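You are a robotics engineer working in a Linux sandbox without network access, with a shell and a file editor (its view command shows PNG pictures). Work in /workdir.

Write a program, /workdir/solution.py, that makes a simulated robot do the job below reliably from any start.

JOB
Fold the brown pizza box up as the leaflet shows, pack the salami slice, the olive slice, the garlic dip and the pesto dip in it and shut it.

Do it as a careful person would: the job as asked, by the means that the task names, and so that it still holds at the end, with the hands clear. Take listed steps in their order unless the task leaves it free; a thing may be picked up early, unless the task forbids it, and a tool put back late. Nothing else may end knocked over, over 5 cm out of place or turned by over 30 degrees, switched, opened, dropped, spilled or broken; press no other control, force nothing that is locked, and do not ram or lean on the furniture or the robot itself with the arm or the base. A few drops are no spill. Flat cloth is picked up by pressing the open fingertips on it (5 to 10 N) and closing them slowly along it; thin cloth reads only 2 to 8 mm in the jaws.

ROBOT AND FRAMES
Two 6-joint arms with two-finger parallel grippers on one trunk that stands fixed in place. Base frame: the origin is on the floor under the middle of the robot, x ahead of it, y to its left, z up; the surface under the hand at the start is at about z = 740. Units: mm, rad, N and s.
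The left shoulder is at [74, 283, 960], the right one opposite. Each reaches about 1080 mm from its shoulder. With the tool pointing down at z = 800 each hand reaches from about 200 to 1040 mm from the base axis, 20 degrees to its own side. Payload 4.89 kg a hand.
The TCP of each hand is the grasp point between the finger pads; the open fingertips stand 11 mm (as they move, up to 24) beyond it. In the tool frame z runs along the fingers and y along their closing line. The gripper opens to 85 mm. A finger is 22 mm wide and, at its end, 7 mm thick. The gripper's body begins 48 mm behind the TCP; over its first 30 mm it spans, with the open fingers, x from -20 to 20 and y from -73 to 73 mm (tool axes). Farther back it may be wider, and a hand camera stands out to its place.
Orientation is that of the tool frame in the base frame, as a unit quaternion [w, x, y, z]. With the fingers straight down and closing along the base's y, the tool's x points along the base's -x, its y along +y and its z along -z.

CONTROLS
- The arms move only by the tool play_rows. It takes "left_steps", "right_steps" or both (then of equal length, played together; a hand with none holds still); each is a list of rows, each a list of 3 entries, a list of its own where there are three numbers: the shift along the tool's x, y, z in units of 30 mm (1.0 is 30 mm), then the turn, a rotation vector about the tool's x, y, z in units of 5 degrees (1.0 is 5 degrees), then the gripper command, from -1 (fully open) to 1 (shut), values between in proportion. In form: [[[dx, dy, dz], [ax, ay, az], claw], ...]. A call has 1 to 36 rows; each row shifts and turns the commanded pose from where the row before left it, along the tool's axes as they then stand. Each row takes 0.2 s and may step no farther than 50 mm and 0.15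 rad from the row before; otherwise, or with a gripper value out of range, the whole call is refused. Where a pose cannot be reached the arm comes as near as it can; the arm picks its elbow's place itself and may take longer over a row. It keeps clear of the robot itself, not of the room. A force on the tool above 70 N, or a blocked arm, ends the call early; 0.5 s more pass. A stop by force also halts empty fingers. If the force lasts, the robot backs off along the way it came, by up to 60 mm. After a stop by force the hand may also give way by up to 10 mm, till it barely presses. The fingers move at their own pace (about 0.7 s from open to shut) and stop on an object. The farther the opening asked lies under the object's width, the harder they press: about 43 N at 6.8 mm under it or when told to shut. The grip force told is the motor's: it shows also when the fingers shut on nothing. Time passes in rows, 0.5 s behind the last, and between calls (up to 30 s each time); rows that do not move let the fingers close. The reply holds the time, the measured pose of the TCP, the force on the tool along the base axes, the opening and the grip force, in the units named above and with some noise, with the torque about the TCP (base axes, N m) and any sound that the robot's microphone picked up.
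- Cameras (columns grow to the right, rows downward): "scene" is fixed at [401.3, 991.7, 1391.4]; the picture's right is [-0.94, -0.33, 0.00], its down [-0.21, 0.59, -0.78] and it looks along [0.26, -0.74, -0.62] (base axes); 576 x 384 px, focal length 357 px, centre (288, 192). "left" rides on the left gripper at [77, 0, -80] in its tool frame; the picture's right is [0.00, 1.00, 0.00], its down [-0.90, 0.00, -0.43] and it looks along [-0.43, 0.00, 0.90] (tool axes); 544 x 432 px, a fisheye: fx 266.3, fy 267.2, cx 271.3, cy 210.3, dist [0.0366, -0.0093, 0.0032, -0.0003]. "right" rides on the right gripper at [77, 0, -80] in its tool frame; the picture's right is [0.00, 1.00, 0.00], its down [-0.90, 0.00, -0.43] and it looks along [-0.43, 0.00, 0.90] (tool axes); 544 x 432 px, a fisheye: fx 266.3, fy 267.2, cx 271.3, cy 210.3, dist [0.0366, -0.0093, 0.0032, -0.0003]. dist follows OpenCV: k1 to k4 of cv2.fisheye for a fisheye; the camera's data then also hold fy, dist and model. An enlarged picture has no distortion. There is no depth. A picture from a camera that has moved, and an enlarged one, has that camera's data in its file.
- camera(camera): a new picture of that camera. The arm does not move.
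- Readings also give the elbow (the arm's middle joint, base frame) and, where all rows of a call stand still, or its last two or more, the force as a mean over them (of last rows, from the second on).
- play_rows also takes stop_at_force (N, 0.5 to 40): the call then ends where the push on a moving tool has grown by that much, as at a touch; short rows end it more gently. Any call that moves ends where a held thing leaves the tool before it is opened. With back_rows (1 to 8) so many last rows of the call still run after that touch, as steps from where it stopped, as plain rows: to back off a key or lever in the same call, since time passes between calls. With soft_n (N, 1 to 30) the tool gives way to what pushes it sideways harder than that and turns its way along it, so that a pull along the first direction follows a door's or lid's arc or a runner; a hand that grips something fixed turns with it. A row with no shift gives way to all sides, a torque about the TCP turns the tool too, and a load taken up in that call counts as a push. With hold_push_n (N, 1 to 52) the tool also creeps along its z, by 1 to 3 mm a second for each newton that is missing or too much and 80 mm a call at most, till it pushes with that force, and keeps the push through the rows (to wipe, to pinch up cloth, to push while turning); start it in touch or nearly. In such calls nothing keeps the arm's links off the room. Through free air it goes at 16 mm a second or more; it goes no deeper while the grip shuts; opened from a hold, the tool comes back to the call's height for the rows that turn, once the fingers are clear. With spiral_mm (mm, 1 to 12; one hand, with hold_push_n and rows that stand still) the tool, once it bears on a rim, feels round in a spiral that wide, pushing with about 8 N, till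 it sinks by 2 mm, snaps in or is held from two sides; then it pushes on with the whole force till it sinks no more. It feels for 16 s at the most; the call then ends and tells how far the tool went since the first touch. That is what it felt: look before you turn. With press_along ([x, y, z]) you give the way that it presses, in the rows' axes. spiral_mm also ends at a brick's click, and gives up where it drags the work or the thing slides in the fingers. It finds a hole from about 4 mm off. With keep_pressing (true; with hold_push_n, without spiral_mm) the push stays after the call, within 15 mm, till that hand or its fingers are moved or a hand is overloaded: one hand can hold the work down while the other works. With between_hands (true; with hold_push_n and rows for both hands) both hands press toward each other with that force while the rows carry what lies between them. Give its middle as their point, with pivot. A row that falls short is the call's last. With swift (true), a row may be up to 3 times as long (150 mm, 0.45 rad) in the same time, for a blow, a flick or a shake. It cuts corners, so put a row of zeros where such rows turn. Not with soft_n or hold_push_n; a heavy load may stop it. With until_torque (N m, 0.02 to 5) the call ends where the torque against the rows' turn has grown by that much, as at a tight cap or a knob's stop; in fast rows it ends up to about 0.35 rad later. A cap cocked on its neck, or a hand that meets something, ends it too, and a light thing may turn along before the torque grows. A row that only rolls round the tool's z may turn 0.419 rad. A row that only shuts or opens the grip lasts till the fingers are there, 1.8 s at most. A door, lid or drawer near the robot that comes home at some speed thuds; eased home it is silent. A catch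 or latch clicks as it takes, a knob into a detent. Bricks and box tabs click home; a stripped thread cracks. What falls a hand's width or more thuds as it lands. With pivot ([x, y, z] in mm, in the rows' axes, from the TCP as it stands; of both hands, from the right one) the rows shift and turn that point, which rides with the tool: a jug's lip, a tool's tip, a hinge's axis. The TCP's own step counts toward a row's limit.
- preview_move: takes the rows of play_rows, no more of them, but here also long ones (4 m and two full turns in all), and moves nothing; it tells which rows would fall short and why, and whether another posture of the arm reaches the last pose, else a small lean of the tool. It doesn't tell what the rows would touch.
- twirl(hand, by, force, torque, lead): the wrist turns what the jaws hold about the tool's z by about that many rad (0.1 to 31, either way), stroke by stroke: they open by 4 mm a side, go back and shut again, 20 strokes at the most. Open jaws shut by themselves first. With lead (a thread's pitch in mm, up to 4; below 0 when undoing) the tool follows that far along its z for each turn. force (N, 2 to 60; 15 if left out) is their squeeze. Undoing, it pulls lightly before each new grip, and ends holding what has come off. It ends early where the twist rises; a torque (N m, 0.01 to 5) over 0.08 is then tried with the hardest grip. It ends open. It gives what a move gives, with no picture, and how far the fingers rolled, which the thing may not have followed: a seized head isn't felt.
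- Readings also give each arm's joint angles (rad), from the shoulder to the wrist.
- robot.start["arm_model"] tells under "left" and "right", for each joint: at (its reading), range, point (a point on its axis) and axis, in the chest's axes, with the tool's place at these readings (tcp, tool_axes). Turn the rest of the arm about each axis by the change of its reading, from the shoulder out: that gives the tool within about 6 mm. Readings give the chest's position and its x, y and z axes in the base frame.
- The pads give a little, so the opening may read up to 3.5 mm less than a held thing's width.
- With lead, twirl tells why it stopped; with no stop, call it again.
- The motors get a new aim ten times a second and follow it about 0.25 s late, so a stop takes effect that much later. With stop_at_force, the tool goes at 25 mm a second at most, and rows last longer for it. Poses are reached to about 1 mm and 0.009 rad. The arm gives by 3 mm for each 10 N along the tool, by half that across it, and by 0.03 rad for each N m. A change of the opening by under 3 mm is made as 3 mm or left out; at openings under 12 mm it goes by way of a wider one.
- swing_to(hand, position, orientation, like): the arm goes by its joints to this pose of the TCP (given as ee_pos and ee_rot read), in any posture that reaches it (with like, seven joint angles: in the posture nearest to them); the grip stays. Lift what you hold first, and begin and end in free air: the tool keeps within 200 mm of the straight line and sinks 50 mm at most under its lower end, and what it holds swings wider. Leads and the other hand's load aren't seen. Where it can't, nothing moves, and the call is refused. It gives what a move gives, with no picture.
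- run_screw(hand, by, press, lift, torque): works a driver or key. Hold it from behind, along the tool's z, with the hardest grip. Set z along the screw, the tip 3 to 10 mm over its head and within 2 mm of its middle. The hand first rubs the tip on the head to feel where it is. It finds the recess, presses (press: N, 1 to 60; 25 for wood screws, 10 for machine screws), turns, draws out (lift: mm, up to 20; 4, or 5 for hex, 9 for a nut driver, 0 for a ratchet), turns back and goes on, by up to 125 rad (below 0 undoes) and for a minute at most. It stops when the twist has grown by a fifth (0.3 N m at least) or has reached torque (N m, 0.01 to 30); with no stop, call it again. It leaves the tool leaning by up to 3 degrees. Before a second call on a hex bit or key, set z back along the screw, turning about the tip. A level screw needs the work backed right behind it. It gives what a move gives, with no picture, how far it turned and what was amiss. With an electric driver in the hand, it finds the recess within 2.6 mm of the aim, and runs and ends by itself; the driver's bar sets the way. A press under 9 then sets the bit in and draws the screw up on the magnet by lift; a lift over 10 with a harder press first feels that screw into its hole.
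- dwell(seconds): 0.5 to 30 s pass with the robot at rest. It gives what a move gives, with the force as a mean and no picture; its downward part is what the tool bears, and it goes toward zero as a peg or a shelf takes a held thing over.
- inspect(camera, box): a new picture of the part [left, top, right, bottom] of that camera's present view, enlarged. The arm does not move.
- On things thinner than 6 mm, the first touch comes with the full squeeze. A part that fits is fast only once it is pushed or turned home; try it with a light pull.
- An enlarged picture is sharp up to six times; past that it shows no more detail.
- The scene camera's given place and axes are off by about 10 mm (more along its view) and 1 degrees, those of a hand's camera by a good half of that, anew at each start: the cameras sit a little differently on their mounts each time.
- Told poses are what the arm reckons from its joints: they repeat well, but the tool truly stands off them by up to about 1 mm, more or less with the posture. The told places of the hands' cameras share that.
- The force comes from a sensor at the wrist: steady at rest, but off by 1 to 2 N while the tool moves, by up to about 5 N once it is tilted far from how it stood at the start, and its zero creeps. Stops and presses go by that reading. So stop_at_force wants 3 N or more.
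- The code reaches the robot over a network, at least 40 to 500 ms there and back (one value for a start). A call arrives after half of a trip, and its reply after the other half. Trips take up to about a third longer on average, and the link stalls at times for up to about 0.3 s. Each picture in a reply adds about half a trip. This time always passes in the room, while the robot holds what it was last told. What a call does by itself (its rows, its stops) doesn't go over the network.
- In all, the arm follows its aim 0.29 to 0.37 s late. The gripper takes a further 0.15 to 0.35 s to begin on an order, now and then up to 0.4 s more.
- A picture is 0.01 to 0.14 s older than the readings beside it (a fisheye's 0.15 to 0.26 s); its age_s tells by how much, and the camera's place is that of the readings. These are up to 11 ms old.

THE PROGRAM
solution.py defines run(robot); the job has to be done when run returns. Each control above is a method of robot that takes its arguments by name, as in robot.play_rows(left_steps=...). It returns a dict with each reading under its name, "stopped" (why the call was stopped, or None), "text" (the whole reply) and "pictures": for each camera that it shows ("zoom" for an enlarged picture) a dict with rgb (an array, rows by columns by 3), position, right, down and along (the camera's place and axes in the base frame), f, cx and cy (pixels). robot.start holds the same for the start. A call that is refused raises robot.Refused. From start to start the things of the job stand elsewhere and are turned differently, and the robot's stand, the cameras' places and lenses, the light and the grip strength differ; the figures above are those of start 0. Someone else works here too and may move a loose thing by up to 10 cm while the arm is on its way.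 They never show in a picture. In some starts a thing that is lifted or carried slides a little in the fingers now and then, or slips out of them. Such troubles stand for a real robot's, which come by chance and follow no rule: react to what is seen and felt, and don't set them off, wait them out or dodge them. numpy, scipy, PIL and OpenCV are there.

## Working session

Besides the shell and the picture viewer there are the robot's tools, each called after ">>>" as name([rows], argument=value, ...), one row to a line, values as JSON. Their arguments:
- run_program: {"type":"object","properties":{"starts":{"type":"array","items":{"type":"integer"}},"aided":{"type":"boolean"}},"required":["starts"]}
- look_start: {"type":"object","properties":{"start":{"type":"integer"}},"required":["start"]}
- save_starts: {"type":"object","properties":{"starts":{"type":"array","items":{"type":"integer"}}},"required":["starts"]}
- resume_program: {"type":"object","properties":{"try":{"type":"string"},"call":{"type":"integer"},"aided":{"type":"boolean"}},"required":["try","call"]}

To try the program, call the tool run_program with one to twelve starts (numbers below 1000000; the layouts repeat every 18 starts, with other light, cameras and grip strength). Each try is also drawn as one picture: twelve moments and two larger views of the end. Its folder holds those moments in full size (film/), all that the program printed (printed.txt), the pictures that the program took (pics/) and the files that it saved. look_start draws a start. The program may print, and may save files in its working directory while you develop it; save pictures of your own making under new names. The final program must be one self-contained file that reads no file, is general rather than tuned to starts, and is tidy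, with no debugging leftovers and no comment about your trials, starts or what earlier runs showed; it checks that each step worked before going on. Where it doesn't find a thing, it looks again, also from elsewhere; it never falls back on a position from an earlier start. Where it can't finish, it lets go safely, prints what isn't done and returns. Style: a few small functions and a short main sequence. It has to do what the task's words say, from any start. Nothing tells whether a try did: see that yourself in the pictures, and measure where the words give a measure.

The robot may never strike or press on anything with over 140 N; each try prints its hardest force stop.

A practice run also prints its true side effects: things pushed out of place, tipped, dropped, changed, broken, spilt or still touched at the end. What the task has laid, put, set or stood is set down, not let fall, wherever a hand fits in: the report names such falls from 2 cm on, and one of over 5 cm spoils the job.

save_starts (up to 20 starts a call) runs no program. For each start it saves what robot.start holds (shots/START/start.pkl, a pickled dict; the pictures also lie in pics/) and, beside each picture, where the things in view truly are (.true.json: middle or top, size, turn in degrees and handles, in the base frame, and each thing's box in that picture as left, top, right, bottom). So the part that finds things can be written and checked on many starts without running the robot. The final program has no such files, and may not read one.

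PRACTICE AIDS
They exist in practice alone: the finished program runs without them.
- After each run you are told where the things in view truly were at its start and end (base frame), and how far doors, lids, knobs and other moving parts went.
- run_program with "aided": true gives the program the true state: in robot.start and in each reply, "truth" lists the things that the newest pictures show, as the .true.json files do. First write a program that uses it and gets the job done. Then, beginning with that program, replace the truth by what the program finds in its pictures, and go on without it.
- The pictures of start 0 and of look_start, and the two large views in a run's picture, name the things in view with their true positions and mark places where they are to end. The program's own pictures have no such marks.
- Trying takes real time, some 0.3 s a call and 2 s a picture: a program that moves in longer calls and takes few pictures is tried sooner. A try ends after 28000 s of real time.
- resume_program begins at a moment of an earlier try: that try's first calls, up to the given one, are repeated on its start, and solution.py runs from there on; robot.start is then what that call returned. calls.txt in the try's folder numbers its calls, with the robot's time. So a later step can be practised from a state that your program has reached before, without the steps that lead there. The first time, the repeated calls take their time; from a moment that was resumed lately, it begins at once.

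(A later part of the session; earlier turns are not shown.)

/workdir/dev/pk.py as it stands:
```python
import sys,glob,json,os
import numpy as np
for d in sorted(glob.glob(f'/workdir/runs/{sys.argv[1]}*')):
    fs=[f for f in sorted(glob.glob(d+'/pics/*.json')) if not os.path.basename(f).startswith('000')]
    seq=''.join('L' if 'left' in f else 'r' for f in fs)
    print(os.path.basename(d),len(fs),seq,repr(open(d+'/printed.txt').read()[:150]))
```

>>> run_program(starts=[136,137,138,139,140,141,142,143,144,145,146,147], aided=false)

```text
start 136: the program ran to its end; ended at 795 s after 310 calls; force stops 0; side effects: none; picture: runs/076_start136/film.png
truly, at the start (base frame, mm): brown pizza box middle [634.0, 182.0, 741.0], turned 9.0 degrees; salami slice middle [797.0, -111.0, 760.0], turned 109.0 degrees; brown pizza box inside top [634.0, 184.0, 743.0], turned 9.0 degrees; olive slice middle [719.0, -137.0, 760.0], turned 109.0 degrees; garlic dip middle [652.0, -197.0, 763.0], turned 109.0 degrees; pesto dip middle [592.0, -144.0, 763.0], turned 109.0 degrees; brown pizza box right back ear middle [731.0, 320.0, 741.0], turned to 0.0 degrees (shut 90.0, open 0.0); leaflet middle [907.0, 246.0, 885.0], turned -88.0 degrees; brown pizza box back wall middle [616.0, 303.0, 741.0], turned to -0.0 degrees (shut 90.0, open 0.0); brown pizza box right side middle [749.0, 200.0, 741.0], turned to 0.0 degrees (shut 90.0, open 0.0); brown pizza box right lid wing middle [704.0, 437.0, 741.0], turned to 0.0 degrees (shut 90.0, open 0.0); brown pizza box lid middle [599.0, 418.0, 741.0], turned to -0.0 degrees (shut 90.0, open 0.0); soap valve middle [598.0, -305.0, 752.0], turned -90.0 degrees; pump spring middle [628.0, -375.0, 753.0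], turned -90.0 degrees; pump piston middle [698.0, -330.0, 754.0], turned -90.0 degrees; brown pizza box left back ear middle [501.0, 285.0, 741.0], turned to 0.0 degrees (shut 90.0, open 0.0)
truly, at the end (base frame, mm): brown pizza box middle [656.0, 173.0, 741.0], turned 15.0 degrees; salami slice middle [642.0, 135.0, 753.0], turned 15.0 degrees; brown pizza box inside top [656.0, 175.0, 743.0], turned 15.0 degrees; olive slice middle [623.0, 207.0, 753.0], turned 15.0 degrees; garlic dip middle [717.0, 155.0, 756.0], turned 103.0 degrees; pesto dip middle [698.0, 228.0, 756.0], turned 97.0 degrees; brown pizza box wall top middle [680.0, 83.0, 792.0], turned to 86.8 degrees (shut 90.0, open 0.0); brown pizza box lid flap middle [678.0, 91.0, 773.0], turned to 87.6 degrees (shut 90.0, open 0.0); brown pizza box front wall middle [681.0, 79.0, 767.0], turned to 89.4 degrees (shut 90.0, open 0.0); brown pizza box inner wall middle [679.0, 86.0, 767.0], turned to 92.4 degrees (shut 90.0, open 0.0); brown pizza box lid middle [654.0, 180.0, 792.0], turned to 92.0 degrees (shut 90.0, open 0.0); brown pizza box right lid wing middle [738.0, 199.0, 773.0], turned to 93.9 degrees (shut 90.0, open 0.0); brown pizza box right side middle [745.0, 197.0, 767.0], turned to 90.4 degrees (shut 90.0, open 0.0); brown pizza box left lid wing middle [571.0, 154.0, 773.0], turned to 88.1 degrees (shut 90.0, open 0.0); brown pizza box left side middle [568.0, 149.0, 767.0], turned to 90.5 degrees (shut 90.0, open 0.0); serving board middle [702.0, -143.0, 745.0], turned 109.0 degrees
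truly, parts that move: brown pizza box right back ear turns from 90 (shut) to 0 (open) degrees: 0 at the start, -7.6 to 144.1 on the way, 89.5 at the end; brown pizza box back wall turns from 90 (shut) to 0 (open) degrees: -0 at the start, -0.1 to 90.5 on the way, 87.4 at the end; brown pizza box right side turns from 90 (shut) to 0 (open) degrees: 0 at the start, 0 to 138.3 on the way, 90.4 at the end; brown pizza box right lid wing turns from 90 (shut) to 0 (open) degrees: 0 at the start, 0 to 158.1 on the way, 93.9 at the end; brown pizza box lid turns from 90 (shut) to 0 (open) degrees: -0 at the start, -0.5 to 92 on the way, 92 at the end; brown pizza box left back ear turns from 90 (shut) to 0 (open) degrees: 0 at the start, -11.9 to 144.2 on the way, 89.5 at the end; brown pizza box left side turns from 90 (shut) to 0 (open) degrees: -0 at the start, -0 to 140.2 on the way, 90.5 at the end; brown pizza box left lid wing turns from 90 (shut) to 0 (open) degrees: 0 at the start, 0 to 155.3 on the way, 88.1 at the end

start 137: the program ran to its end; ended at 852 s after 321 calls; force stops 0; side effects: none; picture: runs/076_start137/film.png
truly, at the start (base frame, mm): brown pizza box middle [745.0, 134.0, 741.0], turned 14.0 degrees; salami slice middle [934.0, -213.0, 760.0], turned 78.0 degrees; brown pizza box inside top [744.0, 136.0, 743.0], turned 14.0 degrees; olive slice middle [854.0, -195.0, 760.0], turned 78.0 degrees; garlic dip middle [766.0, -212.0, 763.0], turned 78.0 degrees; pesto dip middle [741.0, -135.0, 763.0], turned 78.0 degrees; bristle head middle [628.0, -425.0, 759.0], turned -90.0 degrees; soap valve middle [698.0, -355.0, 752.0], turned -90.0 degrees; brown pizza box left back ear middle [603.0, 225.0, 741.0],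 turned to 0.0 degrees (shut 90.0, open 0.0); pump spring middle [728.0, -425.0, 753.0], turned -90.0 degrees; brown pizza box left side middle [631.0, 107.0, 741.0], turned to 0.0 degrees (shut 90.0, open 0.0); brown pizza box back wall middle [716.0, 253.0, 741.0], turned to -0.0 degrees (shut 90.0, open 0.0); pump piston middle [798.0, -380.0, 754.0], turned -90.0 degrees; brown pizza box left lid wing middle [585.0, 344.0, 741.0], turned to 0.0 degrees (shut 90.0, open 0.0); brush stand middle [708.0, -540.0, 751.0], turned -90.0 degrees; brown pizza box lid middle [689.0, 366.0, 741.0], turned to 0.0 degrees (shut 90.0, open 0.0)
truly, at the end (base frame, mm): brown pizza box middle [716.0, 146.0, 741.0], turned 19.0 degrees; salami slice middle [704.0, 108.0, 753.0], turned 19.0 degrees; brown pizza box inside top [716.0, 148.0, 743.0], turned 19.0 degrees; olive slice middle [681.0, 176.0, 753.0], turned 19.0 degrees; garlic dip middle [776.0, 132.0, 756.0], turned 111.0 degrees; pesto dip middle [751.0, 202.0, 756.0], turned 74.0 degrees; brown pizza box wall top middle [746.0, 58.0, 792.0], turned to 87.2 degrees (shut 90.0, open 0.0); brown pizza box lid flap middle [743.0, 65.0, 773.0], turned to 87.6 degrees (shut 90.0, open 0.0); brown pizza box front wall middle [747.0, 54.0, 767.0], turned to 89.4 degrees (shut 90.0, open 0.0); brown pizza box inner wall middle [745.0, 61.0, 767.0], turned to 91.9 degrees (shut 90.0, open 0.0); brown pizza box lid middle [714.0, 153.0, 792.0], turned to 92.0 degrees (shut 90.0, open 0.0); brown pizza box right lid wing middle [796.0, 177.0, 773.0], turned to 93.3 degrees (shut 90.0, open 0.0); brown pizza box right side middle [803.0, 175.0, 767.0], turned to 90.3 degrees (shut 90.0, open 0.0); brown pizza box left lid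 wing middle [634.0, 122.0, 773.0], turned to 93.2 degrees (shut 90.0, open 0.0); brown pizza box left side middle [629.0, 117.0, 767.0], turned to 90.2 degrees (shut 90.0, open 0.0); brown pizza box back wall middle [685.0, 239.0, 767.0], turned to 87.4 degrees (shut 90.0, open 0.0)
truly, parts that move: brown pizza box left back ear turns from 90 (shut) to 0 (open) degrees: 0 at the start, -10.2 to 143.5 on the way, 89.5 at the end; brown pizza box left side turns from 90 (shut) to 0 (open) degrees: 0 at the start, 0 to 139.5 on the way, 90.2 at the end; brown pizza box back wall turns from 90 (shut) to 0 (open) degrees: -0 at the start, -0 to 90.5 on the way, 87.4 at the end; brown pizza box left lid wing turns from 90 (shut) to 0 (open) degrees: 0 at the start, 0 to 156.4 on the way, 93.2 at the end; brown pizza box lid turns from 90 (shut) to 0 (open) degrees: 0 at the start, -0.4 to 92 on the way, 92 at the end; brown pizza box right back ear turns from 90 (shut) to 0 (open) degrees: 0 at the start, -6.5 to 143.8 on the way, 89.5 at the end; brown pizza box right side turns from 90 (shut) to 0 (open) degrees: 0 at the start, 0 to 137.7 on the way, 90.3 at the end; brown pizza box right lid wing turns from 90 (shut) to 0 (open) degrees: 0 at the start, 0 to 156.5 on the way, 93.3 at the end

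start 138: the program ran to its end; ended at 762 s after 302 calls; force stops 0; side effects: none; picture: runs/076_start138/film.png
truly, at the start (base frame, mm): brown pizza box middle [814.0, 304.0, 741.0], turned 33.0 degrees; salami slice middle [791.0, -80.0, 760.0], turned -78.0 degrees; brown pizza box inside top [813.0, 306.0, 743.0], turned 33.0 degrees; olive slice middle [871.0, -64.0, 760.0], turned -78.0 degrees; garlic dip middle [946.0, -13.0, 763.0], turned -78.0 degrees; pesto dip middle [999.0, -74.0, 763.0], turned -78.0 degrees; brown pizza box left back ear middle [651.0, 343.0, 741.0], turned to 0.0 degrees (shut 90.0, open 0.0); brown pizza box left side middle [716.0, 241.0, 741.0], turned to 0.0 degrees (shut 90.0, open 0.0); brown pizza box left lid wing middle [593.0, 449.0, 741.0], turned to 0.0 degrees (shut 90.0, open 0.0); bristle head middle [678.0, -325.0, 759.0], turned -90.0 degrees; soap valve middle [748.0, -255.0, 752.0], turned -90.0 degrees; brown pizza box back wall middle [748.0, 407.0, 741.0], turned to -0.0 degrees (shut 90.0, open 0.0); brown pizza box left front ear middle [783.0, 138.0, 741.0], turned to -0.0 degrees (shut 90.0, open 0.0); pump spring middle [778.0, -325.0, 753.0], turned -90.0 degrees; brown pizza box lid middle [685.0, 504.0, 741.0], turned to -0.0 degrees (shut 90.0, open 0.0); pump piston middle [848.0, -280.0, 754.0], turned -90.0 degrees
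truly, at the end (base frame, mm): brown pizza box middle [758.0, 151.0, 741.0], turned 21.0 degrees; salami slice middle [748.0, 112.0, 753.0], turned -159.0 degrees; brown pizza box inside top [758.0, 152.0, 743.0], turned 21.0 degrees; olive slice middle [723.0, 182.0, 753.0], turned -159.0 degrees; garlic dip middle [819.0, 143.0, 756.0], turned -82.0 degrees; pesto dip middle [795.0, 209.0, 756.0], turned -79.0 degrees; brown pizza box wall top middle [791.0, 63.0, 792.0], turned to 87.4 degrees (shut 90.0, open 0.0); brown pizza box front wall middle [792.0, 60.0, 767.0], turned to 89.4 degrees (shut 90.0, open 0.0); brown pizza box lid flap middle [788.0, 71.0, 770.0], turned to 86.9 degrees (shut 90.0, open 0.0); brown pizza box inner wall middle [790.0, 67.0, 767.0], turned to 91.7 degrees (shut 90.0, open 0.0); brown pizza box lid middle [756.0, 157.0, 791.0], turned to 92.8 degrees (shut 90.0, open 0.0); serving board middle [889.0, -60.0, 745.0], turned -78.0 degrees; brown pizza box right lid wing middle [837.0, 185.0, 771.0], turned to 93.7 degrees (shut 90.0, open 0.0); brown pizza box right side middle [844.0, 183.0, 767.0], turned to 90.1 degrees (shut 90.0, open 0.0); brown pizza box left lid wing middle [676.0, 124.0, 771.0], turned to 93.1 degrees (shut 90.0, open 0.0); brown pizza box left side middle [673.0, 119.0, 767.0], turned to 90.3 degrees (shut 90.0, open 0.0)
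truly, parts that move: brown pizza box left back ear turns from 90 (shut) to 0 (open) degrees: 0 at the start, -7.5 to 143.6 on the way, 89.5 at the end; brown pizza box left side turns from 90 (shut) to 0 (open) degrees: 0 at the start, 0 to 138.2 on the way, 90.3 at the end; brown pizza box left lid wing turns from 90 (shut) to 0 (open) degrees: 0 at the start, 0 to 156.1 on the way, 93.1 at the end; brown pizza box back wall turns from 90 (shut) to 0 (open) degrees: -0 at the start, -0.1 to 90.5 on the way, 87.5 at the end; brown pizza box left front ear turns from 90 (shut) to 0 (open) degrees: -0 at the start, -7.5 to 143.5 on the way, 89.6 at the end; brown pizza box lid turns from 90 (shut) to 0 (open) degrees: -0 at the start, -0.5 to 92.8 on the way, 92.8 at the end; brown pizza box right back ear turns from 90 (shut) to 0 (open) degrees: 0 at the start, -6.8 to 144.7 on the way, 89.5 at the end; brown pizza box right side turns from 90 (shut) to 0 (open) degrees: 0 at the start, 0 to 137.9 on the way, 90.1 at the end

start 139: the program ran to its end; ended at 815 s after 298 calls; force stops 0; side effects: none; picture: runs/076_start139/film.png
truly, at the start (base frame, mm): brown pizza box middle [695.0, 210.0, 741.0], turned 14.0 degrees; salami slice middle [739.0, -192.0, 760.0], turned -62.0 degrees; brown pizza box inside top [695.0, 211.0, 743.0], turned 14.0 degrees; olive slice middle [812.0, -153.0, 760.0], turned -62.0 degrees; garlic dip middle [868.0, -83.0, 763.0], turned -62.0 degrees; pesto dip middle [936.0, -126.0, 763.0], turned -62.0 degrees; brown pizza box left back ear middle [553.0, 299.0, 741.0], turned to 0.0 degrees (shut 90.0, open 0.0); brown pizza box left side middle [582.0, 181.0, 741.0], turned to 0.0 degrees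 (shut 90.0, open 0.0); brown pizza box back wall middle [666.0, 328.0, 741.0], turned to -0.0 degrees (shut 90.0, open 0.0); brown pizza box left lid wing middle [533.0, 418.0, 741.0], turned to 0.0 degrees (shut 90.0, open 0.0); brown pizza box lid middle [638.0, 441.0, 741.0], turned to 0.0 degrees (shut 90.0, open 0.0); soap valve middle [648.0, -305.0, 752.0], turned -90.0 degrees; brown pizza box left front ear middle [612.0, 63.0, 741.0], turned to -0.0 degrees (shut 90.0, open 0.0); brown pizza box right back ear middle [779.0, 355.0, 741.0], turned to 0.0 degrees (shut 90.0, open 0.0); bristle head middle [578.0, -375.0, 759.0], turned -90.0 degrees; brown pizza box front wall middle [725.0, 91.0, 741.0], turned to -0.0 degrees (shut 90.0, open 0.0)
truly, at the end (base frame, mm): brown pizza box middle [661.0, 158.0, 741.0], turned 17.0 degrees; salami slice middle [647.0, 120.0, 753.0], turned 17.0 degrees; brown pizza box inside top [661.0, 160.0, 743.0], turned 17.0 degrees; olive slice middle [625.0, 190.0, 753.0], turned 17.0 degrees; garlic dip middle [721.0, 143.0, 756.0], turned -67.0 degrees; pesto dip middle [700.0, 213.0, 756.0], turned -63.0 degrees; brown pizza box wall top middle [688.0, 69.0, 792.0], turned to 86.9 degrees (shut 90.0, open 0.0); brown pizza box lid flap middle [686.0, 76.0, 772.0], turned to 87.4 degrees (shut 90.0, open 0.0); brown pizza box front wall middle [689.0, 65.0, 767.0], turned to 89.4 degrees (shut 90.0, open 0.0); brown pizza box inner wall middle [687.0, 72.0, 767.0], turned to 92.3 degrees (shut 90.0, open 0.0); brown pizza box left front ear middle [628.0, 51.0, 767.0], turned to 89.6 degrees (shut 90.0, open 0.0); brown pizza box lid middle [659.0, 165.0, 792.0], turned to 92.2 degrees (shut 90.0, open 0.0);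 brown pizza box right lid wing middle [742.0, 186.0, 772.0], turned to 93.9 degrees (shut 90.0, open 0.0); brown pizza box right side middle [749.0, 184.0, 767.0], turned to 89.7 degrees (shut 90.0, open 0.0); brown pizza box left lid wing middle [578.0, 137.0, 772.0], turned to 93.9 degrees (shut 90.0, open 0.0); brown pizza box left side middle [573.0, 132.0, 767.0], turned to 89.5 degrees (shut 90.0, open 0.0)
truly, parts that move: brown pizza box left back ear turns from 90 (shut) to 0 (open) degrees: 0 at the start, -7.5 to 143.9 on the way, 89.4 at the end; brown pizza box left side turns from 90 (shut) to 0 (open) degrees: 0 at the start, 0 to 138.2 on the way, 89.5 at the end; brown pizza box back wall turns from 90 (shut) to 0 (open) degrees: -0 at the start, -0 to 90.5 on the way, 87.5 at the end; brown pizza box left lid wing turns from 90 (shut) to 0 (open) degrees: 0 at the start, 0 to 157.3 on the way, 93.9 at the end; brown pizza box lid turns from 90 (shut) to 0 (open) degrees: 0 at the start, -0.8 to 92.2 on the way, 92.2 at the end; brown pizza box left front ear turns from 90 (shut) to 0 (open) degrees: -0 at the start, -7.6 to 146 on the way, 89.6 at the end; brown pizza box right back ear turns from 90 (shut) to 0 (open) degrees: 0 at the start, -8.6 to 143.9 on the way, 89.4 at the end; brown pizza box front wall turns from 90 (shut) to 0 (open) degrees: -0 at the start, -0.1 to 90.6 on the way, 89.4 at the end

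start 140: the program ran to its end; ended at 746 s after 285 calls; force stops 0; side effects: none; picture: runs/076_start140/film.png
truly, at the start (base frame, mm): brown pizza box middle [681.0, 118.0, 741.0], turned 3.0 degrees; salami slice middle [756.0, -167.0, 760.0], turned 175.0 degrees; brown pizza box inside top [681.0, 120.0, 743.0], turned 3.0 degrees; olive slice middle [749.0, -249.0, 760.0], turned 175.0 degrees; garlic dip middle [776.0, -335.0, 763.0], turned 175.0 degrees; pesto dip middle [703.0, -368.0, 763.0], turned 175.0 degrees; soap valve middle [648.0, -405.0, 752.0], turned -90.0 degrees; serving board middle [747.0, -267.0, 745.0], turned 175.0 degrees; brown pizza box back wall middle [674.0, 240.0, 741.0], turned to -0.0 degrees (shut 90.0, open 0.0); pump piston middle [748.0, -430.0, 754.0], turned -90.0 degrees; pump spring middle [678.0, -475.0, 753.0], turned -90.0 degrees; bristle head middle [578.0, -475.0, 759.0], turned -90.0 degrees; brown pizza box left back ear middle [558.0, 234.0, 741.0], turned to 0.0 degrees (shut 90.0, open 0.0); brown pizza box left side middle [564.0, 113.0, 741.0], turned to 0.0 degrees (shut 90.0, open 0.0); brown pizza box right back ear middle [791.0, 245.0, 741.0], turned to 0.0 degrees (shut 90.0, open 0.0); brown pizza box right side middle [797.0, 124.0, 741.0], turned to 0.0 degrees (shut 90.0, open 0.0)
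truly, at the end (base frame, mm): brown pizza box middle [661.0, 158.0, 741.0], turned 17.0 degrees; salami slice middle [650.0, 120.0, 753.0], turned -163.0 degrees; brown pizza box inside top [661.0, 159.0, 743.0], turned 17.0 degrees; olive slice middle [628.0, 190.0, 753.0], turned -163.0 degrees; garlic dip middle [723.0, 143.0, 756.0], turned -175.0 degrees; pesto dip middle [698.0, 212.0, 756.0], turned -173.0 degrees; brown pizza box wall top middle [689.0, 68.0, 792.0], turned to 87.3 degrees (shut 90.0, open 0.0); brown pizza box lid flap middle [686.0, 76.0, 772.0], turned to 87.4 degrees (shut 90.0, open 0.0); brown pizza box front wall middle [690.0, 65.0, 767.0], turned to 89.4 degrees (shut 90.0, open 0.0); brown pizza box inner wall middle [688.0, 72.0, 767.0], turned to 91.9 degrees (shut 90.0, open 0.0); brown pizza box lid middle [659.0, 164.0, 792.0], turned to 92.2 degrees (shut 90.0, open 0.0); brown pizza box right lid wing middle [743.0, 186.0, 772.0], turned to 92.7 degrees (shut 90.0, open 0.0); brown pizza box right side middle [749.0, 184.0, 767.0], turned to 89.6 degrees (shut 90.0, open 0.0); brown pizza box left lid wing middle [578.0, 136.0, 772.0], turned to 93.0 degrees (shut 90.0, open 0.0); brown pizza box left side middle [574.0, 131.0, 767.0], turned to 90.7 degrees (shut 90.0, open 0.0); leaflet middle [964.0, 124.0, 885.0], turned -88.0 degrees
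truly, parts that move: brown pizza box back wall turns from 90 (shut) to 0 (open) degrees: -0 at the start, -0 to 90.5 on the way, 87.4 at the end; brown pizza box left back ear turns from 90 (shut) to 0 (open) degrees: 0 at the start, -10.5 to 144.7 on the way, 89.5 at the end; brown pizza box left side turns from 90 (shut) to 0 (open) degrees: 0 at the start, 0 to 139.6 on the way, 90.7 at the end; brown pizza box right back ear turns from 90 (shut) to 0 (open) degrees: 0 at the start, -9.7 to 142.7 on the way, 89.4 at the end; brown pizza box right side turns from 90 (shut) to 0 (open) degrees: 0 at the start, 0 to 139.3 on the way, 89.6 at the end; brown pizza box lid turns from 90 (shut) to 0 (open) degrees: 0 at the start, -0.4 to 92.2 on the way, 92.2 at the end; brown pizza box right lid wing turns from 90 (shut) to 0 (open) degrees: 0 at the start, 0 to 155.8 on the way, 92.7 at the end; brown pizza box left lid wing turns from 90 (shut) to 0 (open) degrees: 0 at the start, -0.1 to 156 on the way, 93 at the end

start 141: the program ran to its end; ended at 879 s after 312 calls; force stops 0; side effects: none; picture: runs/076_start141/film.png
truly, at the start (base frame, mm): brown pizza box middle [813.0, 68.0, 741.0], turned 19.0 degrees; salami slice middle [1025.0, -189.0, 760.0], turned 114.0 degrees; brown pizza box inside top [812.0, 70.0, 743.0], turned 19.0 degrees; olive slice middle [950.0, -223.0, 760.0], turned 114.0 degrees; garlic dip middle [889.0, -289.0, 763.0], turned 114.0 degrees; pesto dip middle [824.0, -241.0, 763.0], turned 114.0 degrees; brown pizza box left back ear middle [663.0, 144.0, 741.0], turned to 0.0 degrees (shut 90.0, open 0.0); brown pizza box left lid wing middle [633.0, 261.0, 741.0], turned to 0.0 degrees (shut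 90.0, open 0.0); brown pizza box left side middle [702.0, 30.0, 741.0], turned to 0.0 degrees (shut 90.0, open 0.0); bristle head middle [678.0, -475.0, 759.0], turned -90.0 degrees; brown pizza box back wall middle [773.0, 183.0, 741.0], turned to -0.0 degrees (shut 90.0, open 0.0); soap valve middle [748.0, -405.0, 752.0], turned -90.0 degrees; brown pizza box lid middle [735.0, 293.0, 741.0], turned to 0.0 degrees (shut 90.0, open 0.0); brown pizza box left front ear middle [742.0, -86.0, 741.0], turned to -0.0 degrees (shut 90.0, open 0.0); pump spring middle [778.0, -475.0, 753.0], turned -90.0 degrees; brown pizza box lid flap middle [698.0, 399.0, 741.0], turned to 0.0 degrees (shut 90.0, open 0.0)
truly, at the end (base frame, mm): brown pizza box middle [764.0, 135.0, 741.0], turned 20.0 degrees; salami slice middle [752.0, 96.0, 753.0], turned -160.0 degrees; brown pizza box inside top [763.0, 136.0, 743.0], turned 20.0 degrees; olive slice middle [725.0, 163.0, 753.0], turned -160.0 degrees; garlic dip middle [824.0, 122.0, 756.0], turned 125.0 degrees; pesto dip middle [796.0, 190.0, 756.0], turned 122.0 degrees; brown pizza box wall top middle [796.0, 47.0, 792.0], turned to 87.5 degrees (shut 90.0, open 0.0); brown pizza box lid flap middle [793.0, 55.0, 771.0], turned to 87.3 degrees (shut 90.0, open 0.0); brown pizza box front wall middle [797.0, 44.0, 767.0], turned to 89.4 degrees (shut 90.0, open 0.0); brown pizza box inner wall middle [795.0, 51.0, 767.0], turned to 91.7 degrees (shut 90.0, open 0.0); brown pizza box lid middle [761.0, 142.0, 792.0], turned to 92.4 degrees (shut 90.0, open 0.0); brown pizza box right lid wing middle [843.0, 168.0, 772.0], turned to 92.7 degrees (shut 90.0, open 0.0); brown pizza box right side middle [849.0, 166.0,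 767.0], turned to 90.5 degrees (shut 90.0, open 0.0); brown pizza box left lid wing middle [682.0, 109.0, 772.0], turned to 93.1 degrees (shut 90.0, open 0.0); brown pizza box left side middle [678.0, 103.0, 767.0], turned to 89.7 degrees (shut 90.0, open 0.0); leaflet middle [1078.0, 127.0, 885.0], turned -90.0 degrees
truly, parts that move: brown pizza box left back ear turns from 90 (shut) to 0 (open) degrees: 0 at the start, -7.2 to 142.6 on the way, 89.4 at the end; brown pizza box left lid wing turns from 90 (shut) to 0 (open) degrees: 0 at the start, 0 to 156.5 on the way, 93.1 at the end; brown pizza box left side turns from 90 (shut) to 0 (open) degrees: 0 at the start, 0 to 138 on the way, 89.7 at the end; brown pizza box back wall turns from 90 (shut) to 0 (open) degrees: -0 at the start, -0 to 90.5 on the way, 87.5 at the end; brown pizza box lid turns from 90 (shut) to 0 (open) degrees: 0 at the start, -0.6 to 92.4 on the way, 92.4 at the end; brown pizza box left front ear turns from 90 (shut) to 0 (open) degrees: -0 at the start, -7.2 to 146.6 on the way, 89.6 at the end; brown pizza box lid flap turns from 90 (shut) to 0 (open) degrees: 0 at the start, 0 to 112.6 on the way, 87.3 at the end; brown pizza box right back ear turns from 90 (shut) to 0 (open) degrees: 0 at the start, -5.8 to 144.6 on the way, 89.5 at the end

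start 142: the program ran to its end; ended at 819 s after 295 calls; force stops 0; side effects: none; picture: runs/076_start142/film.png
truly, at the start (base frame, mm): brown pizza box middle [747.0, 289.0, 741.0], turned 4.0 degrees; salami slice middle [700.0, -42.0, 760.0], turned -100.0 degrees; brown pizza box inside top [747.0, 291.0, 743.0], turned 4.0 degrees; olive slice middle [781.0, -56.0, 760.0], turned -100.0 degrees; garlic dip middle [869.0, -36.0, 763.0], turned -100.0 degrees; pesto dip middle [896.0, -112.0, 763.0], turned -100.0 degrees; soap valve middle [648.0, -255.0, 752.0], turned -90.0 degrees; brown pizza box left back ear middle [622.0, 402.0, 741.0], turned to 0.0 degrees (shut 90.0, open 0.0); bristle head middle [578.0, -325.0, 759.0], turned -90.0 degrees; brown pizza box left lid wing middle [624.0, 523.0, 741.0], turned to 0.0 degrees (shut 90.0, open 0.0); brown pizza box back wall middle [739.0, 411.0, 741.0], turned to -0.0 degrees (shut 90.0, open 0.0); brown pizza box lid middle [730.0, 527.0, 741.0], turned to 0.0 degrees (shut 90.0, open 0.0); pump spring middle [678.0, -325.0, 753.0], turned -90.0 degrees; brown pizza box left side middle [631.0, 281.0, 741.0], turned to 0.0 degrees (shut 90.0, open 0.0); pump piston middle [748.0, -280.0, 754.0], turned -90.0 degrees; brown pizza box lid flap middle [722.0, 639.0, 741.0], turned to 0.0 degrees (shut 90.0, open 0.0)
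truly, at the end (base frame, mm): brown pizza box middle [663.0, 179.0, 741.0], turned 17.0 degrees; salami slice middle [649.0, 141.0, 753.0], turned -163.0 degrees; brown pizza box inside top [662.0, 180.0, 743.0], turned 17.0 degrees; olive slice middle [626.0, 212.0, 753.0], turned -163.0 degrees; garlic dip middle [723.0, 164.0, 756.0], turned -108.0 degrees; pesto dip middle [700.0, 234.0, 756.0], turned -103.0 degrees; brown pizza box wall top middle [690.0, 89.0, 792.0], turned to 87.1 degrees (shut 90.0, open 0.0); brown pizza box lid flap middle [688.0, 97.0, 771.0], turned to 87.3 degrees (shut 90.0, open 0.0); brown pizza box front wall middle [691.0, 86.0, 767.0], turned to 89.4 degrees (shut 90.0, open 0.0); brown pizza box inner wall middle [689.0, 93.0, 767.0], turned to 92.1 degrees (shut 90.0, open 0.0); brown pizza box left front ear middle [631.0, 71.0, 767.0], turned to 89.6 degrees (shut 90.0, open 0.0); brown pizza box lid middle [660.0, 185.0, 792.0], turned to 92.3 degrees (shut 90.0, open 0.0); brown pizza box right lid wing middle [743.0, 207.0, 772.0], turned to 93.5 degrees (shut 90.0, open 0.0); brown pizza box right side middle [750.0, 206.0, 767.0], turned to 89.9 degrees (shut 90.0, open 0.0); serving board middle [798.0, -59.0, 745.0], turned -100.0 degrees; brown pizza box left lid wing middle [579.0, 157.0, 772.0], turned to 92.8 degrees (shut 90.0, open 0.0)
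truly, parts that move: brown pizza box left back ear turns from 90 (shut) to 0 (open) degrees: 0 at the start, -11.2 to 144 on the way, 89.4 at the end; brown pizza box left lid wing turns from 90 (shut) to 0 (open) degrees: 0 at the start, 0 to 155.7 on the way, 92.8 at the end; brown pizza box back wall turns from 90 (shut) to 0 (open) degrees: -0 at the start, -0.1 to 90.5 on the way, 87.5 at the end; brown pizza box lid turns from 90 (shut) to 0 (open) degrees: 0 at the start, -0.9 to 92.3 on the way, 92.3 at the end; brown pizza box left side turns from 90 (shut) to 0 (open) degrees: 0 at the start, 0 to 140 on the way, 89.8 at the end; brown pizza box lid flap turns from 90 (shut) to 0 (open) degrees: 0 at the start, 0 to 112 on the way, 87.3 at the end; brown pizza box right back ear turns from 90 (shut) to 0 (open) degrees: 0 at the start, -7.1 to 143.9 on the way, 89.4 at the end; brown pizza box right side turns from 90 (shut) to 0 (open) degrees: 0 at the start, 0 to 138 on the way, 89.9 at the end

start 143: the program ran to its end; ended at 811 s after 311 calls; force stops 0; side effects: none; picture: runs/076_start143/film.png
truly, at the start (base frame, mm): brown pizza box middle [636.0, 145.0, 741.0], turned -10.0 degrees; salami slice middle [616.0, -226.0, 760.0], turned -75.0 degrees; brown pizza box inside top [636.0, 147.0, 743.0], turned -10.0 degrees; olive slice middle [696.0, -205.0, 760.0], turned -75.0 degrees; garlic dip middle [767.0, -150.0, 763.0], turned -75.0 degrees; pesto dip middle [824.0, -207.0, 763.0], turned -75.0 degrees; soap valve middle [598.0, -405.0, 752.0], turned -90.0 degrees; pump piston middle [698.0, -430.0, 754.0], turned -90.0 degrees; pump spring middle [628.0, -475.0, 753.0], turned -90.0 degrees; serving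 board middle [713.0, -200.0, 745.0], turned -75.0 degrees; bristle head middle [528.0, -475.0, 759.0], turned -90.0 degrees; brown pizza box left side middle [521.0, 166.0, 741.0], turned to 0.0 degrees (shut 90.0, open 0.0); brown pizza box left front ear middle [499.0, 46.0, 741.0], turned to -0.0 degrees (shut 90.0, open 0.0); brown pizza box left back ear middle [543.0, 286.0, 741.0], turned to 0.0 degrees (shut 90.0, open 0.0); brush stand middle [608.0, -590.0, 751.0], turned -90.0 degrees; brown pizza box front wall middle [614.0, 26.0, 741.0], turned to -0.0 degrees (shut 90.0, open 0.0)
truly, at the end (base frame, mm): brown pizza box middle [661.0, 167.0, 741.0], turned 15.0 degrees; salami slice middle [646.0, 128.0, 753.0], turned -165.0 degrees; brown pizza box inside top [660.0, 169.0, 743.0], turned 15.0 degrees; olive slice middle [629.0, 201.0, 753.0], turned -166.0 degrees; garlic dip middle [722.0, 150.0, 756.0], turned -85.0 degrees; pesto dip middle [703.0, 222.0, 756.0], turned -76.0 degrees; brown pizza box wall top middle [684.0, 77.0, 792.0], turned to 86.9 degrees (shut 90.0, open 0.0); brown pizza box lid flap middle [682.0, 85.0, 772.0], turned to 87.3 degrees (shut 90.0, open 0.0); brown pizza box front wall middle [685.0, 74.0, 767.0], turned to 89.4 degrees (shut 90.0, open 0.0); brown pizza box inner wall middle [683.0, 81.0, 767.0], turned to 92.3 degrees (shut 90.0, open 0.0); brown pizza box lid middle [659.0, 174.0, 792.0], turned to 92.3 degrees (shut 90.0, open 0.0); brown pizza box right lid wing middle [743.0, 193.0, 772.0], turned to 93.1 degrees (shut 90.0, open 0.0); brown pizza box right side middle [749.0, 190.0, 767.0], turned to 90.4 degrees (shut 90.0, open 0.0); brown pizza box left lid wing middle [576.0, 149.0, 772.0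], turned to 92.2 degrees (shut 90.0, open 0.0); brown pizza box left side middle [573.0, 144.0, 767.0], turned to 90.9 degrees (shut 90.0, open 0.0); leaflet middle [927.0, 120.0, 885.0], turned -90.0 degrees
truly, parts that move: brown pizza box left side turns from 90 (shut) to 0 (open) degrees: 0 at the start, 0 to 139.5 on the way, 90.9 at the end; brown pizza box left front ear turns from 90 (shut) to 0 (open) degrees: -0 at the start, -10.3 to 144.9 on the way, 89.6 at the end; brown pizza box left back ear turns from 90 (shut) to 0 (open) degrees: 0 at the start, -10.3 to 145.8 on the way, 89.5 at the end; brown pizza box front wall turns from 90 (shut) to 0 (open) degrees: -0 at the start, -0.1 to 90.6 on the way, 89.4 at the end; brown pizza box back wall turns from 90 (shut) to 0 (open) degrees: -0 at the start, -0.1 to 90.5 on the way, 87.5 at the end; brown pizza box right back ear turns from 90 (shut) to 0 (open) degrees: 0 at the start, -8.1 to 144.7 on the way, 89.5 at the end; brown pizza box right side turns from 90 (shut) to 0 (open) degrees: 0 at the start, 0 to 138.5 on the way, 90.4 at the end; brown pizza box lid turns from 90 (shut) to 0 (open) degrees: 0 at the start, -0.5 to 92.3 on the way, 92.3 at the end

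start 144: the program ran to its end; ended at 848 s after 311 calls; force stops 0; side effects: none; picture: runs/076_start144/film.png
truly, at the start (base frame, mm): brown pizza box middle [662.0, 275.0, 741.0], turned 18.0 degrees; salami slice middle [921.0, -108.0, 760.0], turned 73.0 degrees; brown pizza box inside top [662.0, 276.0, 743.0], turned 18.0 degrees; olive slice middle [843.0, -83.0, 760.0], turned 73.0 degrees; garlic dip middle [753.0, -92.0, 763.0], turned 73.0 degrees; pesto dip middle [736.0, -13.0, 763.0], turned 73.0 degrees; brown pizza box back wall middle [625.0, 391.0, 741.0], turned to -0.0 degrees (shut 90.0, open 0.0); brown pizza box left back ear middle [515.0, 355.0, 741.0], turned to 0.0 degrees (shut 90.0, open 0.0); brown pizza box right back ear middle [737.0, 426.0, 741.0], turned to 0.0 degrees (shut 90.0, open 0.0); brown pizza box lid middle [590.0, 502.0, 741.0], turned to 0.0 degrees (shut 90.0, open 0.0); brown pizza box left side middle [551.0, 239.0, 741.0], turned to 0.0 degrees (shut 90.0, open 0.0); soap valve middle [598.0, -255.0, 752.0], turned -90.0 degrees; brown pizza box right side middle [774.0, 310.0, 741.0], turned to 0.0 degrees (shut 90.0, open 0.0); bristle head middle [528.0, -325.0, 759.0], turned -90.0 degrees; brown pizza box left lid wing middle [487.0, 473.0, 741.0], turned to 0.0 degrees (shut 90.0, open 0.0); brown pizza box right lid wing middle [691.0, 537.0, 741.0], turned to 0.0 degrees (shut 90.0, open 0.0)
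truly, at the end (base frame, mm): brown pizza box middle [657.0, 185.0, 741.0], turned 16.0 degrees; salami slice middle [642.0, 147.0, 753.0], turned 16.0 degrees; brown pizza box inside top [657.0, 186.0, 743.0], turned 16.0 degrees; olive slice middle [621.0, 217.0, 753.0], turned 16.0 degrees; garlic dip middle [716.0, 168.0, 756.0], turned 63.0 degrees; pesto dip middle [697.0, 239.0, 756.0], turned 57.0 degrees; brown pizza box wall top middle [682.0, 94.0, 792.0], turned to 86.8 degrees (shut 90.0, open 0.0); brown pizza box lid flap middle [680.0, 102.0, 771.0], turned to 87.2 degrees (shut 90.0, open 0.0); brown pizza box front wall middle [683.0, 91.0, 767.0], turned to 89.4 degrees (shut 90.0, open 0.0); brown pizza box inner wall middle [681.0, 98.0, 767.0], turned to 92.4 degrees (shut 90.0, open 0.0); brown pizza box lid middle [655.0, 191.0, 792.0], turned to 92.4 degrees (shut 90.0, open 0.0); brown pizza box right lid wing middle [739.0, 211.0, 772.0], turned to 92.5 degrees (shut 90.0, open 0.0); brown pizza box right side middle [745.0, 209.0, 767.0], turned to 89.6 degrees (shut 90.0, open 0.0); brown pizza box left lid wing middle [573.0, 165.0, 772.0], turned to 92.0 degrees (shut 90.0, open 0.0); brown pizza box left side middle [569.0, 160.0, 767.0], turned to 89.6 degrees (shut 90.0, open 0.0); serving board middle [825.0, -78.0, 745.0], turned 73.0 degrees
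truly, parts that move: brown pizza box back wall turns from 90 (shut) to 0 (open) degrees: -0 at the start, -0.1 to 90.5 on the way, 87.5 at the end; brown pizza box left back ear turns from 90 (shut) to 0 (open) degrees: 0 at the start, -11.6 to 142.4 on the way, 89.4 at the end; brown pizza box right back ear turns from 90 (shut) to 0 (open) degrees: 0 at the start, -8.2 to 143.5 on the way, 89.4 at the end; brown pizza box lid turns from 90 (shut) to 0 (open) degrees: 0 at the start, -0.5 to 92.4 on the way, 92.4 at the end; brown pizza box left side turns from 90 (shut) to 0 (open) degrees: 0 at the start, 0 to 140.2 on the way, 89.6 at the end; brown pizza box right side turns from 90 (shut) to 0 (open) degrees: 0 at the start, 0 to 138.6 on the way, 89.6 at the end; brown pizza box left lid wing turns from 90 (shut) to 0 (open) degrees: 0 at the start, 0 to 154.4 on the way, 92 at the end; brown pizza box right lid wing turns from 90 (shut) to 0 (open) degrees: 0 at the start, 0 to 155.3 on the way, 92.5 at the end

start 145: the program ran to its end; ended at 829 s after 304 calls; force stops 0; side effects: none; picture: runs/076_start145/film.png
truly, at the start (base frame, mm): brown pizza box middle [809.0, 128.0, 741.0], turned 2.0 degrees; salami slice middle [740.0, -165.0, 760.0], turned -96.0 degrees; brown pizza box inside top [809.0, 130.0, 743.0], turned 2.0 degrees; olive slice middle [821.0, -174.0, 760.0], turned -96.0 degrees; garlic dip middle [907.0, -148.0, 763.0], turned -96.0 degrees; pesto dip middle [940.0, -222.0, 763.0], turned -96.0 degrees; soap valve middle [748.0, -405.0, 752.0], turned -90.0 degrees; bristle head middle [678.0, -475.0, 759.0], turned -90.0 degrees; pump spring middle [778.0, -475.0, 753.0], turned -90.0 degrees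; pump piston middle [848.0, -430.0, 754.0], turned -90.0 degrees; serving board middle [839.0, -175.0, 745.0], turned -96.0 degrees; brown pizza box left back ear middle [689.0, 245.0, 741.0], turned to 0.0 degrees (shut 90.0, open 0.0); brown pizza box left side middle [692.0, 124.0, 741.0], turned to 0.0 degrees (shut 90.0, open 0.0); brown pizza box inner wall middle [815.0, -50.0, 741.0], turned to 0.0 degrees (shut 90.0, open 0.0); brush stand middle [758.0, -590.0, 751.0], turned -90.0 degrees; brown pizza box left lid wing middle [695.0, 366.0, 741.0], turned to 0.0 degrees (shut 90.0, open 0.0)
truly, at the end (base frame, mm): brown pizza box middle [762.0, 136.0, 741.0], turned 21.0 degrees; salami slice middle [749.0, 99.0, 753.0], turned -159.0 degrees; brown pizza box inside top [761.0, 138.0, 743.0], turned 21.0 degrees; olive slice middle [724.0, 165.0, 753.0], turned -159.0 degrees; garlic dip middle [821.0, 126.0, 756.0], turned -65.0 degrees; pesto dip middle [793.0, 193.0, 756.0], turned -88.0 degrees; brown pizza box wall top middle [795.0, 48.0, 792.0], turned to 86.8 degrees (shut 90.0, open 0.0); brown pizza box lid flap middle [792.0, 56.0, 772.0], turned to 87.3 degrees (shut 90.0, open 0.0); brown pizza box front wall middle [796.0, 45.0, 767.0], turned to 89.4 degrees (shut 90.0, open 0.0); brown pizza box inner wall middle [794.0, 52.0, 767.0], turned to 92.4 degrees (shut 90.0, open 0.0); brown pizza box left front ear middle [737.0, 27.0, 767.0], turned to 89.6 degrees (shut 90.0, open 0.0); brown pizza box lid middle [759.0, 143.0, 792.0], turned to 92.3 degrees (shut 90.0, open 0.0); brown pizza box right lid wing middle [843.0, 170.0, 772.0], turned to 88.3 degrees (shut 90.0, open 0.0); brown pizza box right side middle [848.0, 168.0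, 767.0], turned to 89.8 degrees (shut 90.0, open 0.0); brown pizza box left lid wing middle [680.0, 109.0, 772.0], turned to 93.0 degrees (shut 90.0, open 0.0); brown pizza box left side middle [676.0, 104.0, 767.0], turned to 89.8 degrees (shut 90.0, open 0.0)
truly, parts that move: brown pizza box left back ear turns from 90 (shut) to 0 (open) degrees: 0 at the start, -8.6 to 142.6 on the way, 89.4 at the end; brown pizza box left side turns from 90 (shut) to 0 (open) degrees: 0 at the start, 0 to 138.7 on the way, 89.8 at the end; brown pizza box inner wall turns from 90 (shut) to 0 (open) degrees: 0 at the start, 0 to 108.6 on the way, 92.4 at the end; brown pizza box left lid wing turns from 90 (shut) to 0 (open) degrees: 0 at the start, 0 to 156.2 on the way, 93 at the end; brown pizza box back wall turns from 90 (shut) to 0 (open) degrees: -0 at the start, -0 to 90.5 on the way, 87.4 at the end; brown pizza box right back ear turns from 90 (shut) to 0 (open) degrees: 0 at the start, -9.6 to 143.6 on the way, 89.4 at the end; brown pizza box lid turns from 90 (shut) to 0 (open) degrees: 0 at the start, -0.5 to 92.3 on the way, 92.3 at the end; brown pizza box right side turns from 90 (shut) to 0 (open) degrees: 0 at the start, 0 to 139.2 on the way, 89.8 at the end

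start 146: the program ran to its end; ended at 738 s after 291 calls; force stops 0; side effects: none; picture: runs/076_start146/film.png
truly, at the start (base frame, mm): brown pizza box middle [755.0, 115.0, 741.0], turned -9.0 degrees; salami slice middle [907.0, -225.0, 760.0], turned 86.0 degrees; brown pizza box inside top [755.0, 117.0, 743.0], turned -9.0 degrees; olive slice middle [825.0, -219.0, 760.0], turned 86.0 degrees; garlic dip middle [740.0, -248.0, 763.0], turned 86.0 degrees; pesto dip middle [705.0, -175.0, 763.0], turned 86.0 degrees; brown pizza box left back ear middle [659.0, 253.0, 741.0], turned to 0.0 degrees (shut 90.0, open 0.0); bristle head middle [628.0, -475.0, 759.0], turned -90.0 degrees; brown pizza box left side middle [639.0, 134.0, 741.0], turned to 0.0 degrees (shut 90.0, open 0.0); soap valve middle [698.0, -405.0, 752.0], turned -90.0 degrees; brown pizza box left lid wing middle [688.0, 370.0, 741.0], turned to 0.0 degrees (shut 90.0, open 0.0); pump spring middle [728.0, -475.0, 753.0], turned -90.0 degrees; brown pizza box back wall middle [774.0, 235.0, 741.0], turned to -0.0 degrees (shut 90.0, open 0.0); brown pizza box left front ear middle [620.0, 13.0, 741.0], turned to -0.0 degrees (shut 90.0, open 0.0); pump piston middle [798.0, -430.0, 754.0], turned -90.0 degrees; brown pizza box lid middle [793.0, 350.0, 741.0], turned to 0.0 degrees (shut 90.0, open 0.0)
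truly, at the end (base frame, mm): brown pizza box middle [716.0, 143.0, 741.0], turned 19.0 degrees; salami slice middle [703.0, 104.0, 753.0], turned 19.0 degrees; brown pizza box inside top [716.0, 144.0, 743.0], turned 19.0 degrees; olive slice middle [679.0, 172.0, 753.0], turned 20.0 degrees; garlic dip middle [779.0, 130.0, 756.0], turned 91.0 degrees; pesto dip middle [753.0, 199.0, 756.0], turned 84.0 degrees; brown pizza box wall top middle [747.0, 54.0, 792.0], turned to 87.2 degrees (shut 90.0, open 0.0); brown pizza box lid flap middle [744.0, 62.0, 772.0], turned to 87.4 degrees (shut 90.0, open 0.0); brown pizza box front wall middle [748.0, 51.0, 767.0], turned to 89.4 degrees (shut 90.0, open 0.0); brown pizza box inner wall middle [746.0, 58.0, 767.0], turned to 92.0 degrees (shut 90.0, open 0.0); brown pizza box lid middle [714.0, 149.0, 792.0], turned to 92.2 degrees (shut 90.0, open 0.0); brown pizza box right lid wing middle [796.0, 174.0, 772.0], turned to 93.7 degrees (shut 90.0, open 0.0); brown pizza box right side middle [802.0, 172.0, 767.0], turned to 90.9 degrees (shut 90.0, open 0.0); brown pizza box left lid wing middle [633.0, 118.0, 772.0], turned to 91.5 degrees (shut 90.0, open 0.0); brown pizza box left side middle [630.0, 113.0, 767.0], turned to 90.1 degrees (shut 90.0, open 0.0); leaflet middle [1023.0, 149.0, 885.0], turned -92.0 degrees
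truly, parts that move: brown pizza box left back ear turns from 90 (shut) to 0 (open) degrees: 0 at the start, -9.2 to 143.7 on the way, 89.5 at the end; brown pizza box left side turns from 90 (shut) to 0 (open) degrees: 0 at the start, 0 to 139 on the way, 90.1 at the end; brown pizza box left lid wing turns from 90 (shut) to 0 (open) degrees: 0 at the start, -0.1 to 157.6 on the way, 91.5 at the end; brown pizza box back wall turns from 90 (shut) to 0 (open) degrees: -0 at the start, -0 to 90.5 on the way, 87.4 at the end; brown pizza box left front ear turns from 90 (shut) to 0 (open) degrees: -0 at the start, -9.2 to 141.4 on the way, 89.6 at the end; brown pizza box lid turns from 90 (shut) to 0 (open) degrees: 0 at the start, -0.5 to 92.2 on the way, 92.2 at the end; brown pizza box right back ear turns from 90 (shut) to 0 (open) degrees: 0 at the start, -5.5 to 146.2 on the way, 89.5 at the end; brown pizza box right side turns from 90 (shut) to 0 (open) degrees: 0 at the start, 0 to 137.2 on the way, 90.9 at the end

start 147: the program ran to its end; ended at 798 s after 292 calls; force stops 0; side effects: none; picture: runs/076_start147/film.png
truly, at the start (base frame, mm): brown pizza box middle [716.0, 198.0, 741.0], turned 0.0 degrees; salami slice middle [622.0, -218.0, 760.0], turned -64.0 degrees; brown pizza box inside top [716.0, 200.0, 743.0], turned 0.0 degrees; olive slice middle [696.0, -182.0, 760.0], turned -64.0 degrees; garlic dip middle [755.0, -114.0, 763.0], turned -64.0 degrees; pesto dip middle [822.0, -159.0, 763.0], turned -64.0 degrees; soap valve middle [648.0, -355.0, 752.0], turned -90.0 degrees; bristle head middle [578.0, -425.0, 759.0], turned -90.0 degrees; brown pizza box back wall middle [716.0, 320.0, 741.0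], turned to -0.0 degrees (shut 90.0, open 0.0); serving board middle [712.0, -174.0, 745.0], turned -64.0 degrees; pump spring middle [678.0, -425.0, 753.0], turned -90.0 degrees; brown pizza box left back ear middle [599.0, 319.0, 741.0], turned to 0.0 degrees (shut 90.0, open 0.0); pump piston middle [748.0, -380.0, 754.0], turned -90.0 degrees; brown pizza box left side middle [599.0, 198.0, 741.0], turned to 0.0 degrees (shut 90.0, open 0.0); brown pizza box lid middle [715.0, 437.0, 741.0], turned to 0.0 degrees (shut 90.0, open 0.0); brown pizza box left lid wing middle [609.0, 440.0, 741.0], turned to 0.0 degrees (shut 90.0, open 0.0)
truly, at the end (base frame, mm): brown pizza box middle [667.0, 156.0, 741.0], turned 17.0 degrees; salami slice middle [653.0, 118.0, 753.0], turned 17.0 degrees; brown pizza box inside top [666.0, 157.0, 743.0], turned 17.0 degrees; olive slice middle [633.0, 187.0, 753.0], turned 17.0 degrees; garlic dip middle [727.0, 141.0, 756.0], turned -70.0 degrees; pesto dip middle [705.0, 210.0, 756.0], turned -65.0 degrees; brown pizza box wall top middle [694.0, 66.0, 792.0], turned to 87.4 degrees (shut 90.0, open 0.0); brown pizza box lid flap middle [692.0, 74.0, 771.0], turned to 87.2 degrees (shut 90.0, open 0.0); brown pizza box front wall middle [695.0, 63.0, 767.0], turned to 89.4 degrees (shut 90.0, open 0.0); brown pizza box inner wall middle [693.0, 70.0, 767.0], turned to 91.7 degrees (shut 90.0, open 0.0); brown pizza box lid middle [665.0, 163.0, 792.0], turned to 92.5 degrees (shut 90.0, open 0.0); brown pizza box right lid wing middle [748.0, 185.0, 772.0], turned to 93.2 degrees (shut 90.0, open 0.0); brown pizza box right side middle [755.0, 183.0, 767.0], turned to 89.2 degrees (shut 90.0, open 0.0); brown pizza box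 left lid wing middle [584.0, 134.0, 772.0], turned to 94.1 degrees (shut 90.0, open 0.0); brown pizza box left side middle [580.0, 129.0, 767.0], turned to 90.5 degrees (shut 90.0, open 0.0); serving board middle [712.0, -174.0, 745.0], turned -64.0 degrees
truly, parts that move: brown pizza box back wall turns from 90 (shut) to 0 (open) degrees: -0 at the start, -0 to 90.5 on the way, 87.5 at the end; brown pizza box left back ear turns from 90 (shut) to 0 (open) degrees: 0 at the start, -8.9 to 144 on the way, 89.5 at the end; brown pizza box left side turns from 90 (shut) to 0 (open) degrees: 0 at the start, 0 to 138.9 on the way, 90.5 at the end; brown pizza box lid turns from 90 (shut) to 0 (open) degrees: 0 at the start, -0.6 to 92.5 on the way, 92.5 at the end; brown pizza box left lid wing turns from 90 (shut) to 0 (open) degrees: 0 at the start, 0 to 157.7 on the way, 94.1 at the end; brown pizza box right back ear turns from 90 (shut) to 0 (open) degrees: 0 at the start, -6.8 to 143.6 on the way, 89.4 at the end; brown pizza box right side turns from 90 (shut) to 0 (open) degrees: 0 at the start, 0 to 137.9 on the way, 89.2 at the end; brown pizza box right lid wing turns from 90 (shut) to 0 (open) degrees: 0 at the start, 0 to 156.4 on the way, 93.2 at the end
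```

```bash
cd /workdir && cp solution.py old/solution_076_12of12.py; python dev/pk.py 076 | awk '{s=$3; sub(/Lr$/,"",s); sub(/.*L/,"",s); print $1, $2, length(s), $4}'
```

```text
076_start136 51 21 ''
076_start137 53 24 ''
076_start138 51 22 ''
076_start139 50 21 ''
076_start140 48 21 ''
076_start141 53 25 ''
076_start142 49 21 ''
076_start143 51 21 ''
076_start144 51 21 ''
076_start145 52 24 ''
076_start146 49 21 ''
076_start147 49 21 ''
```

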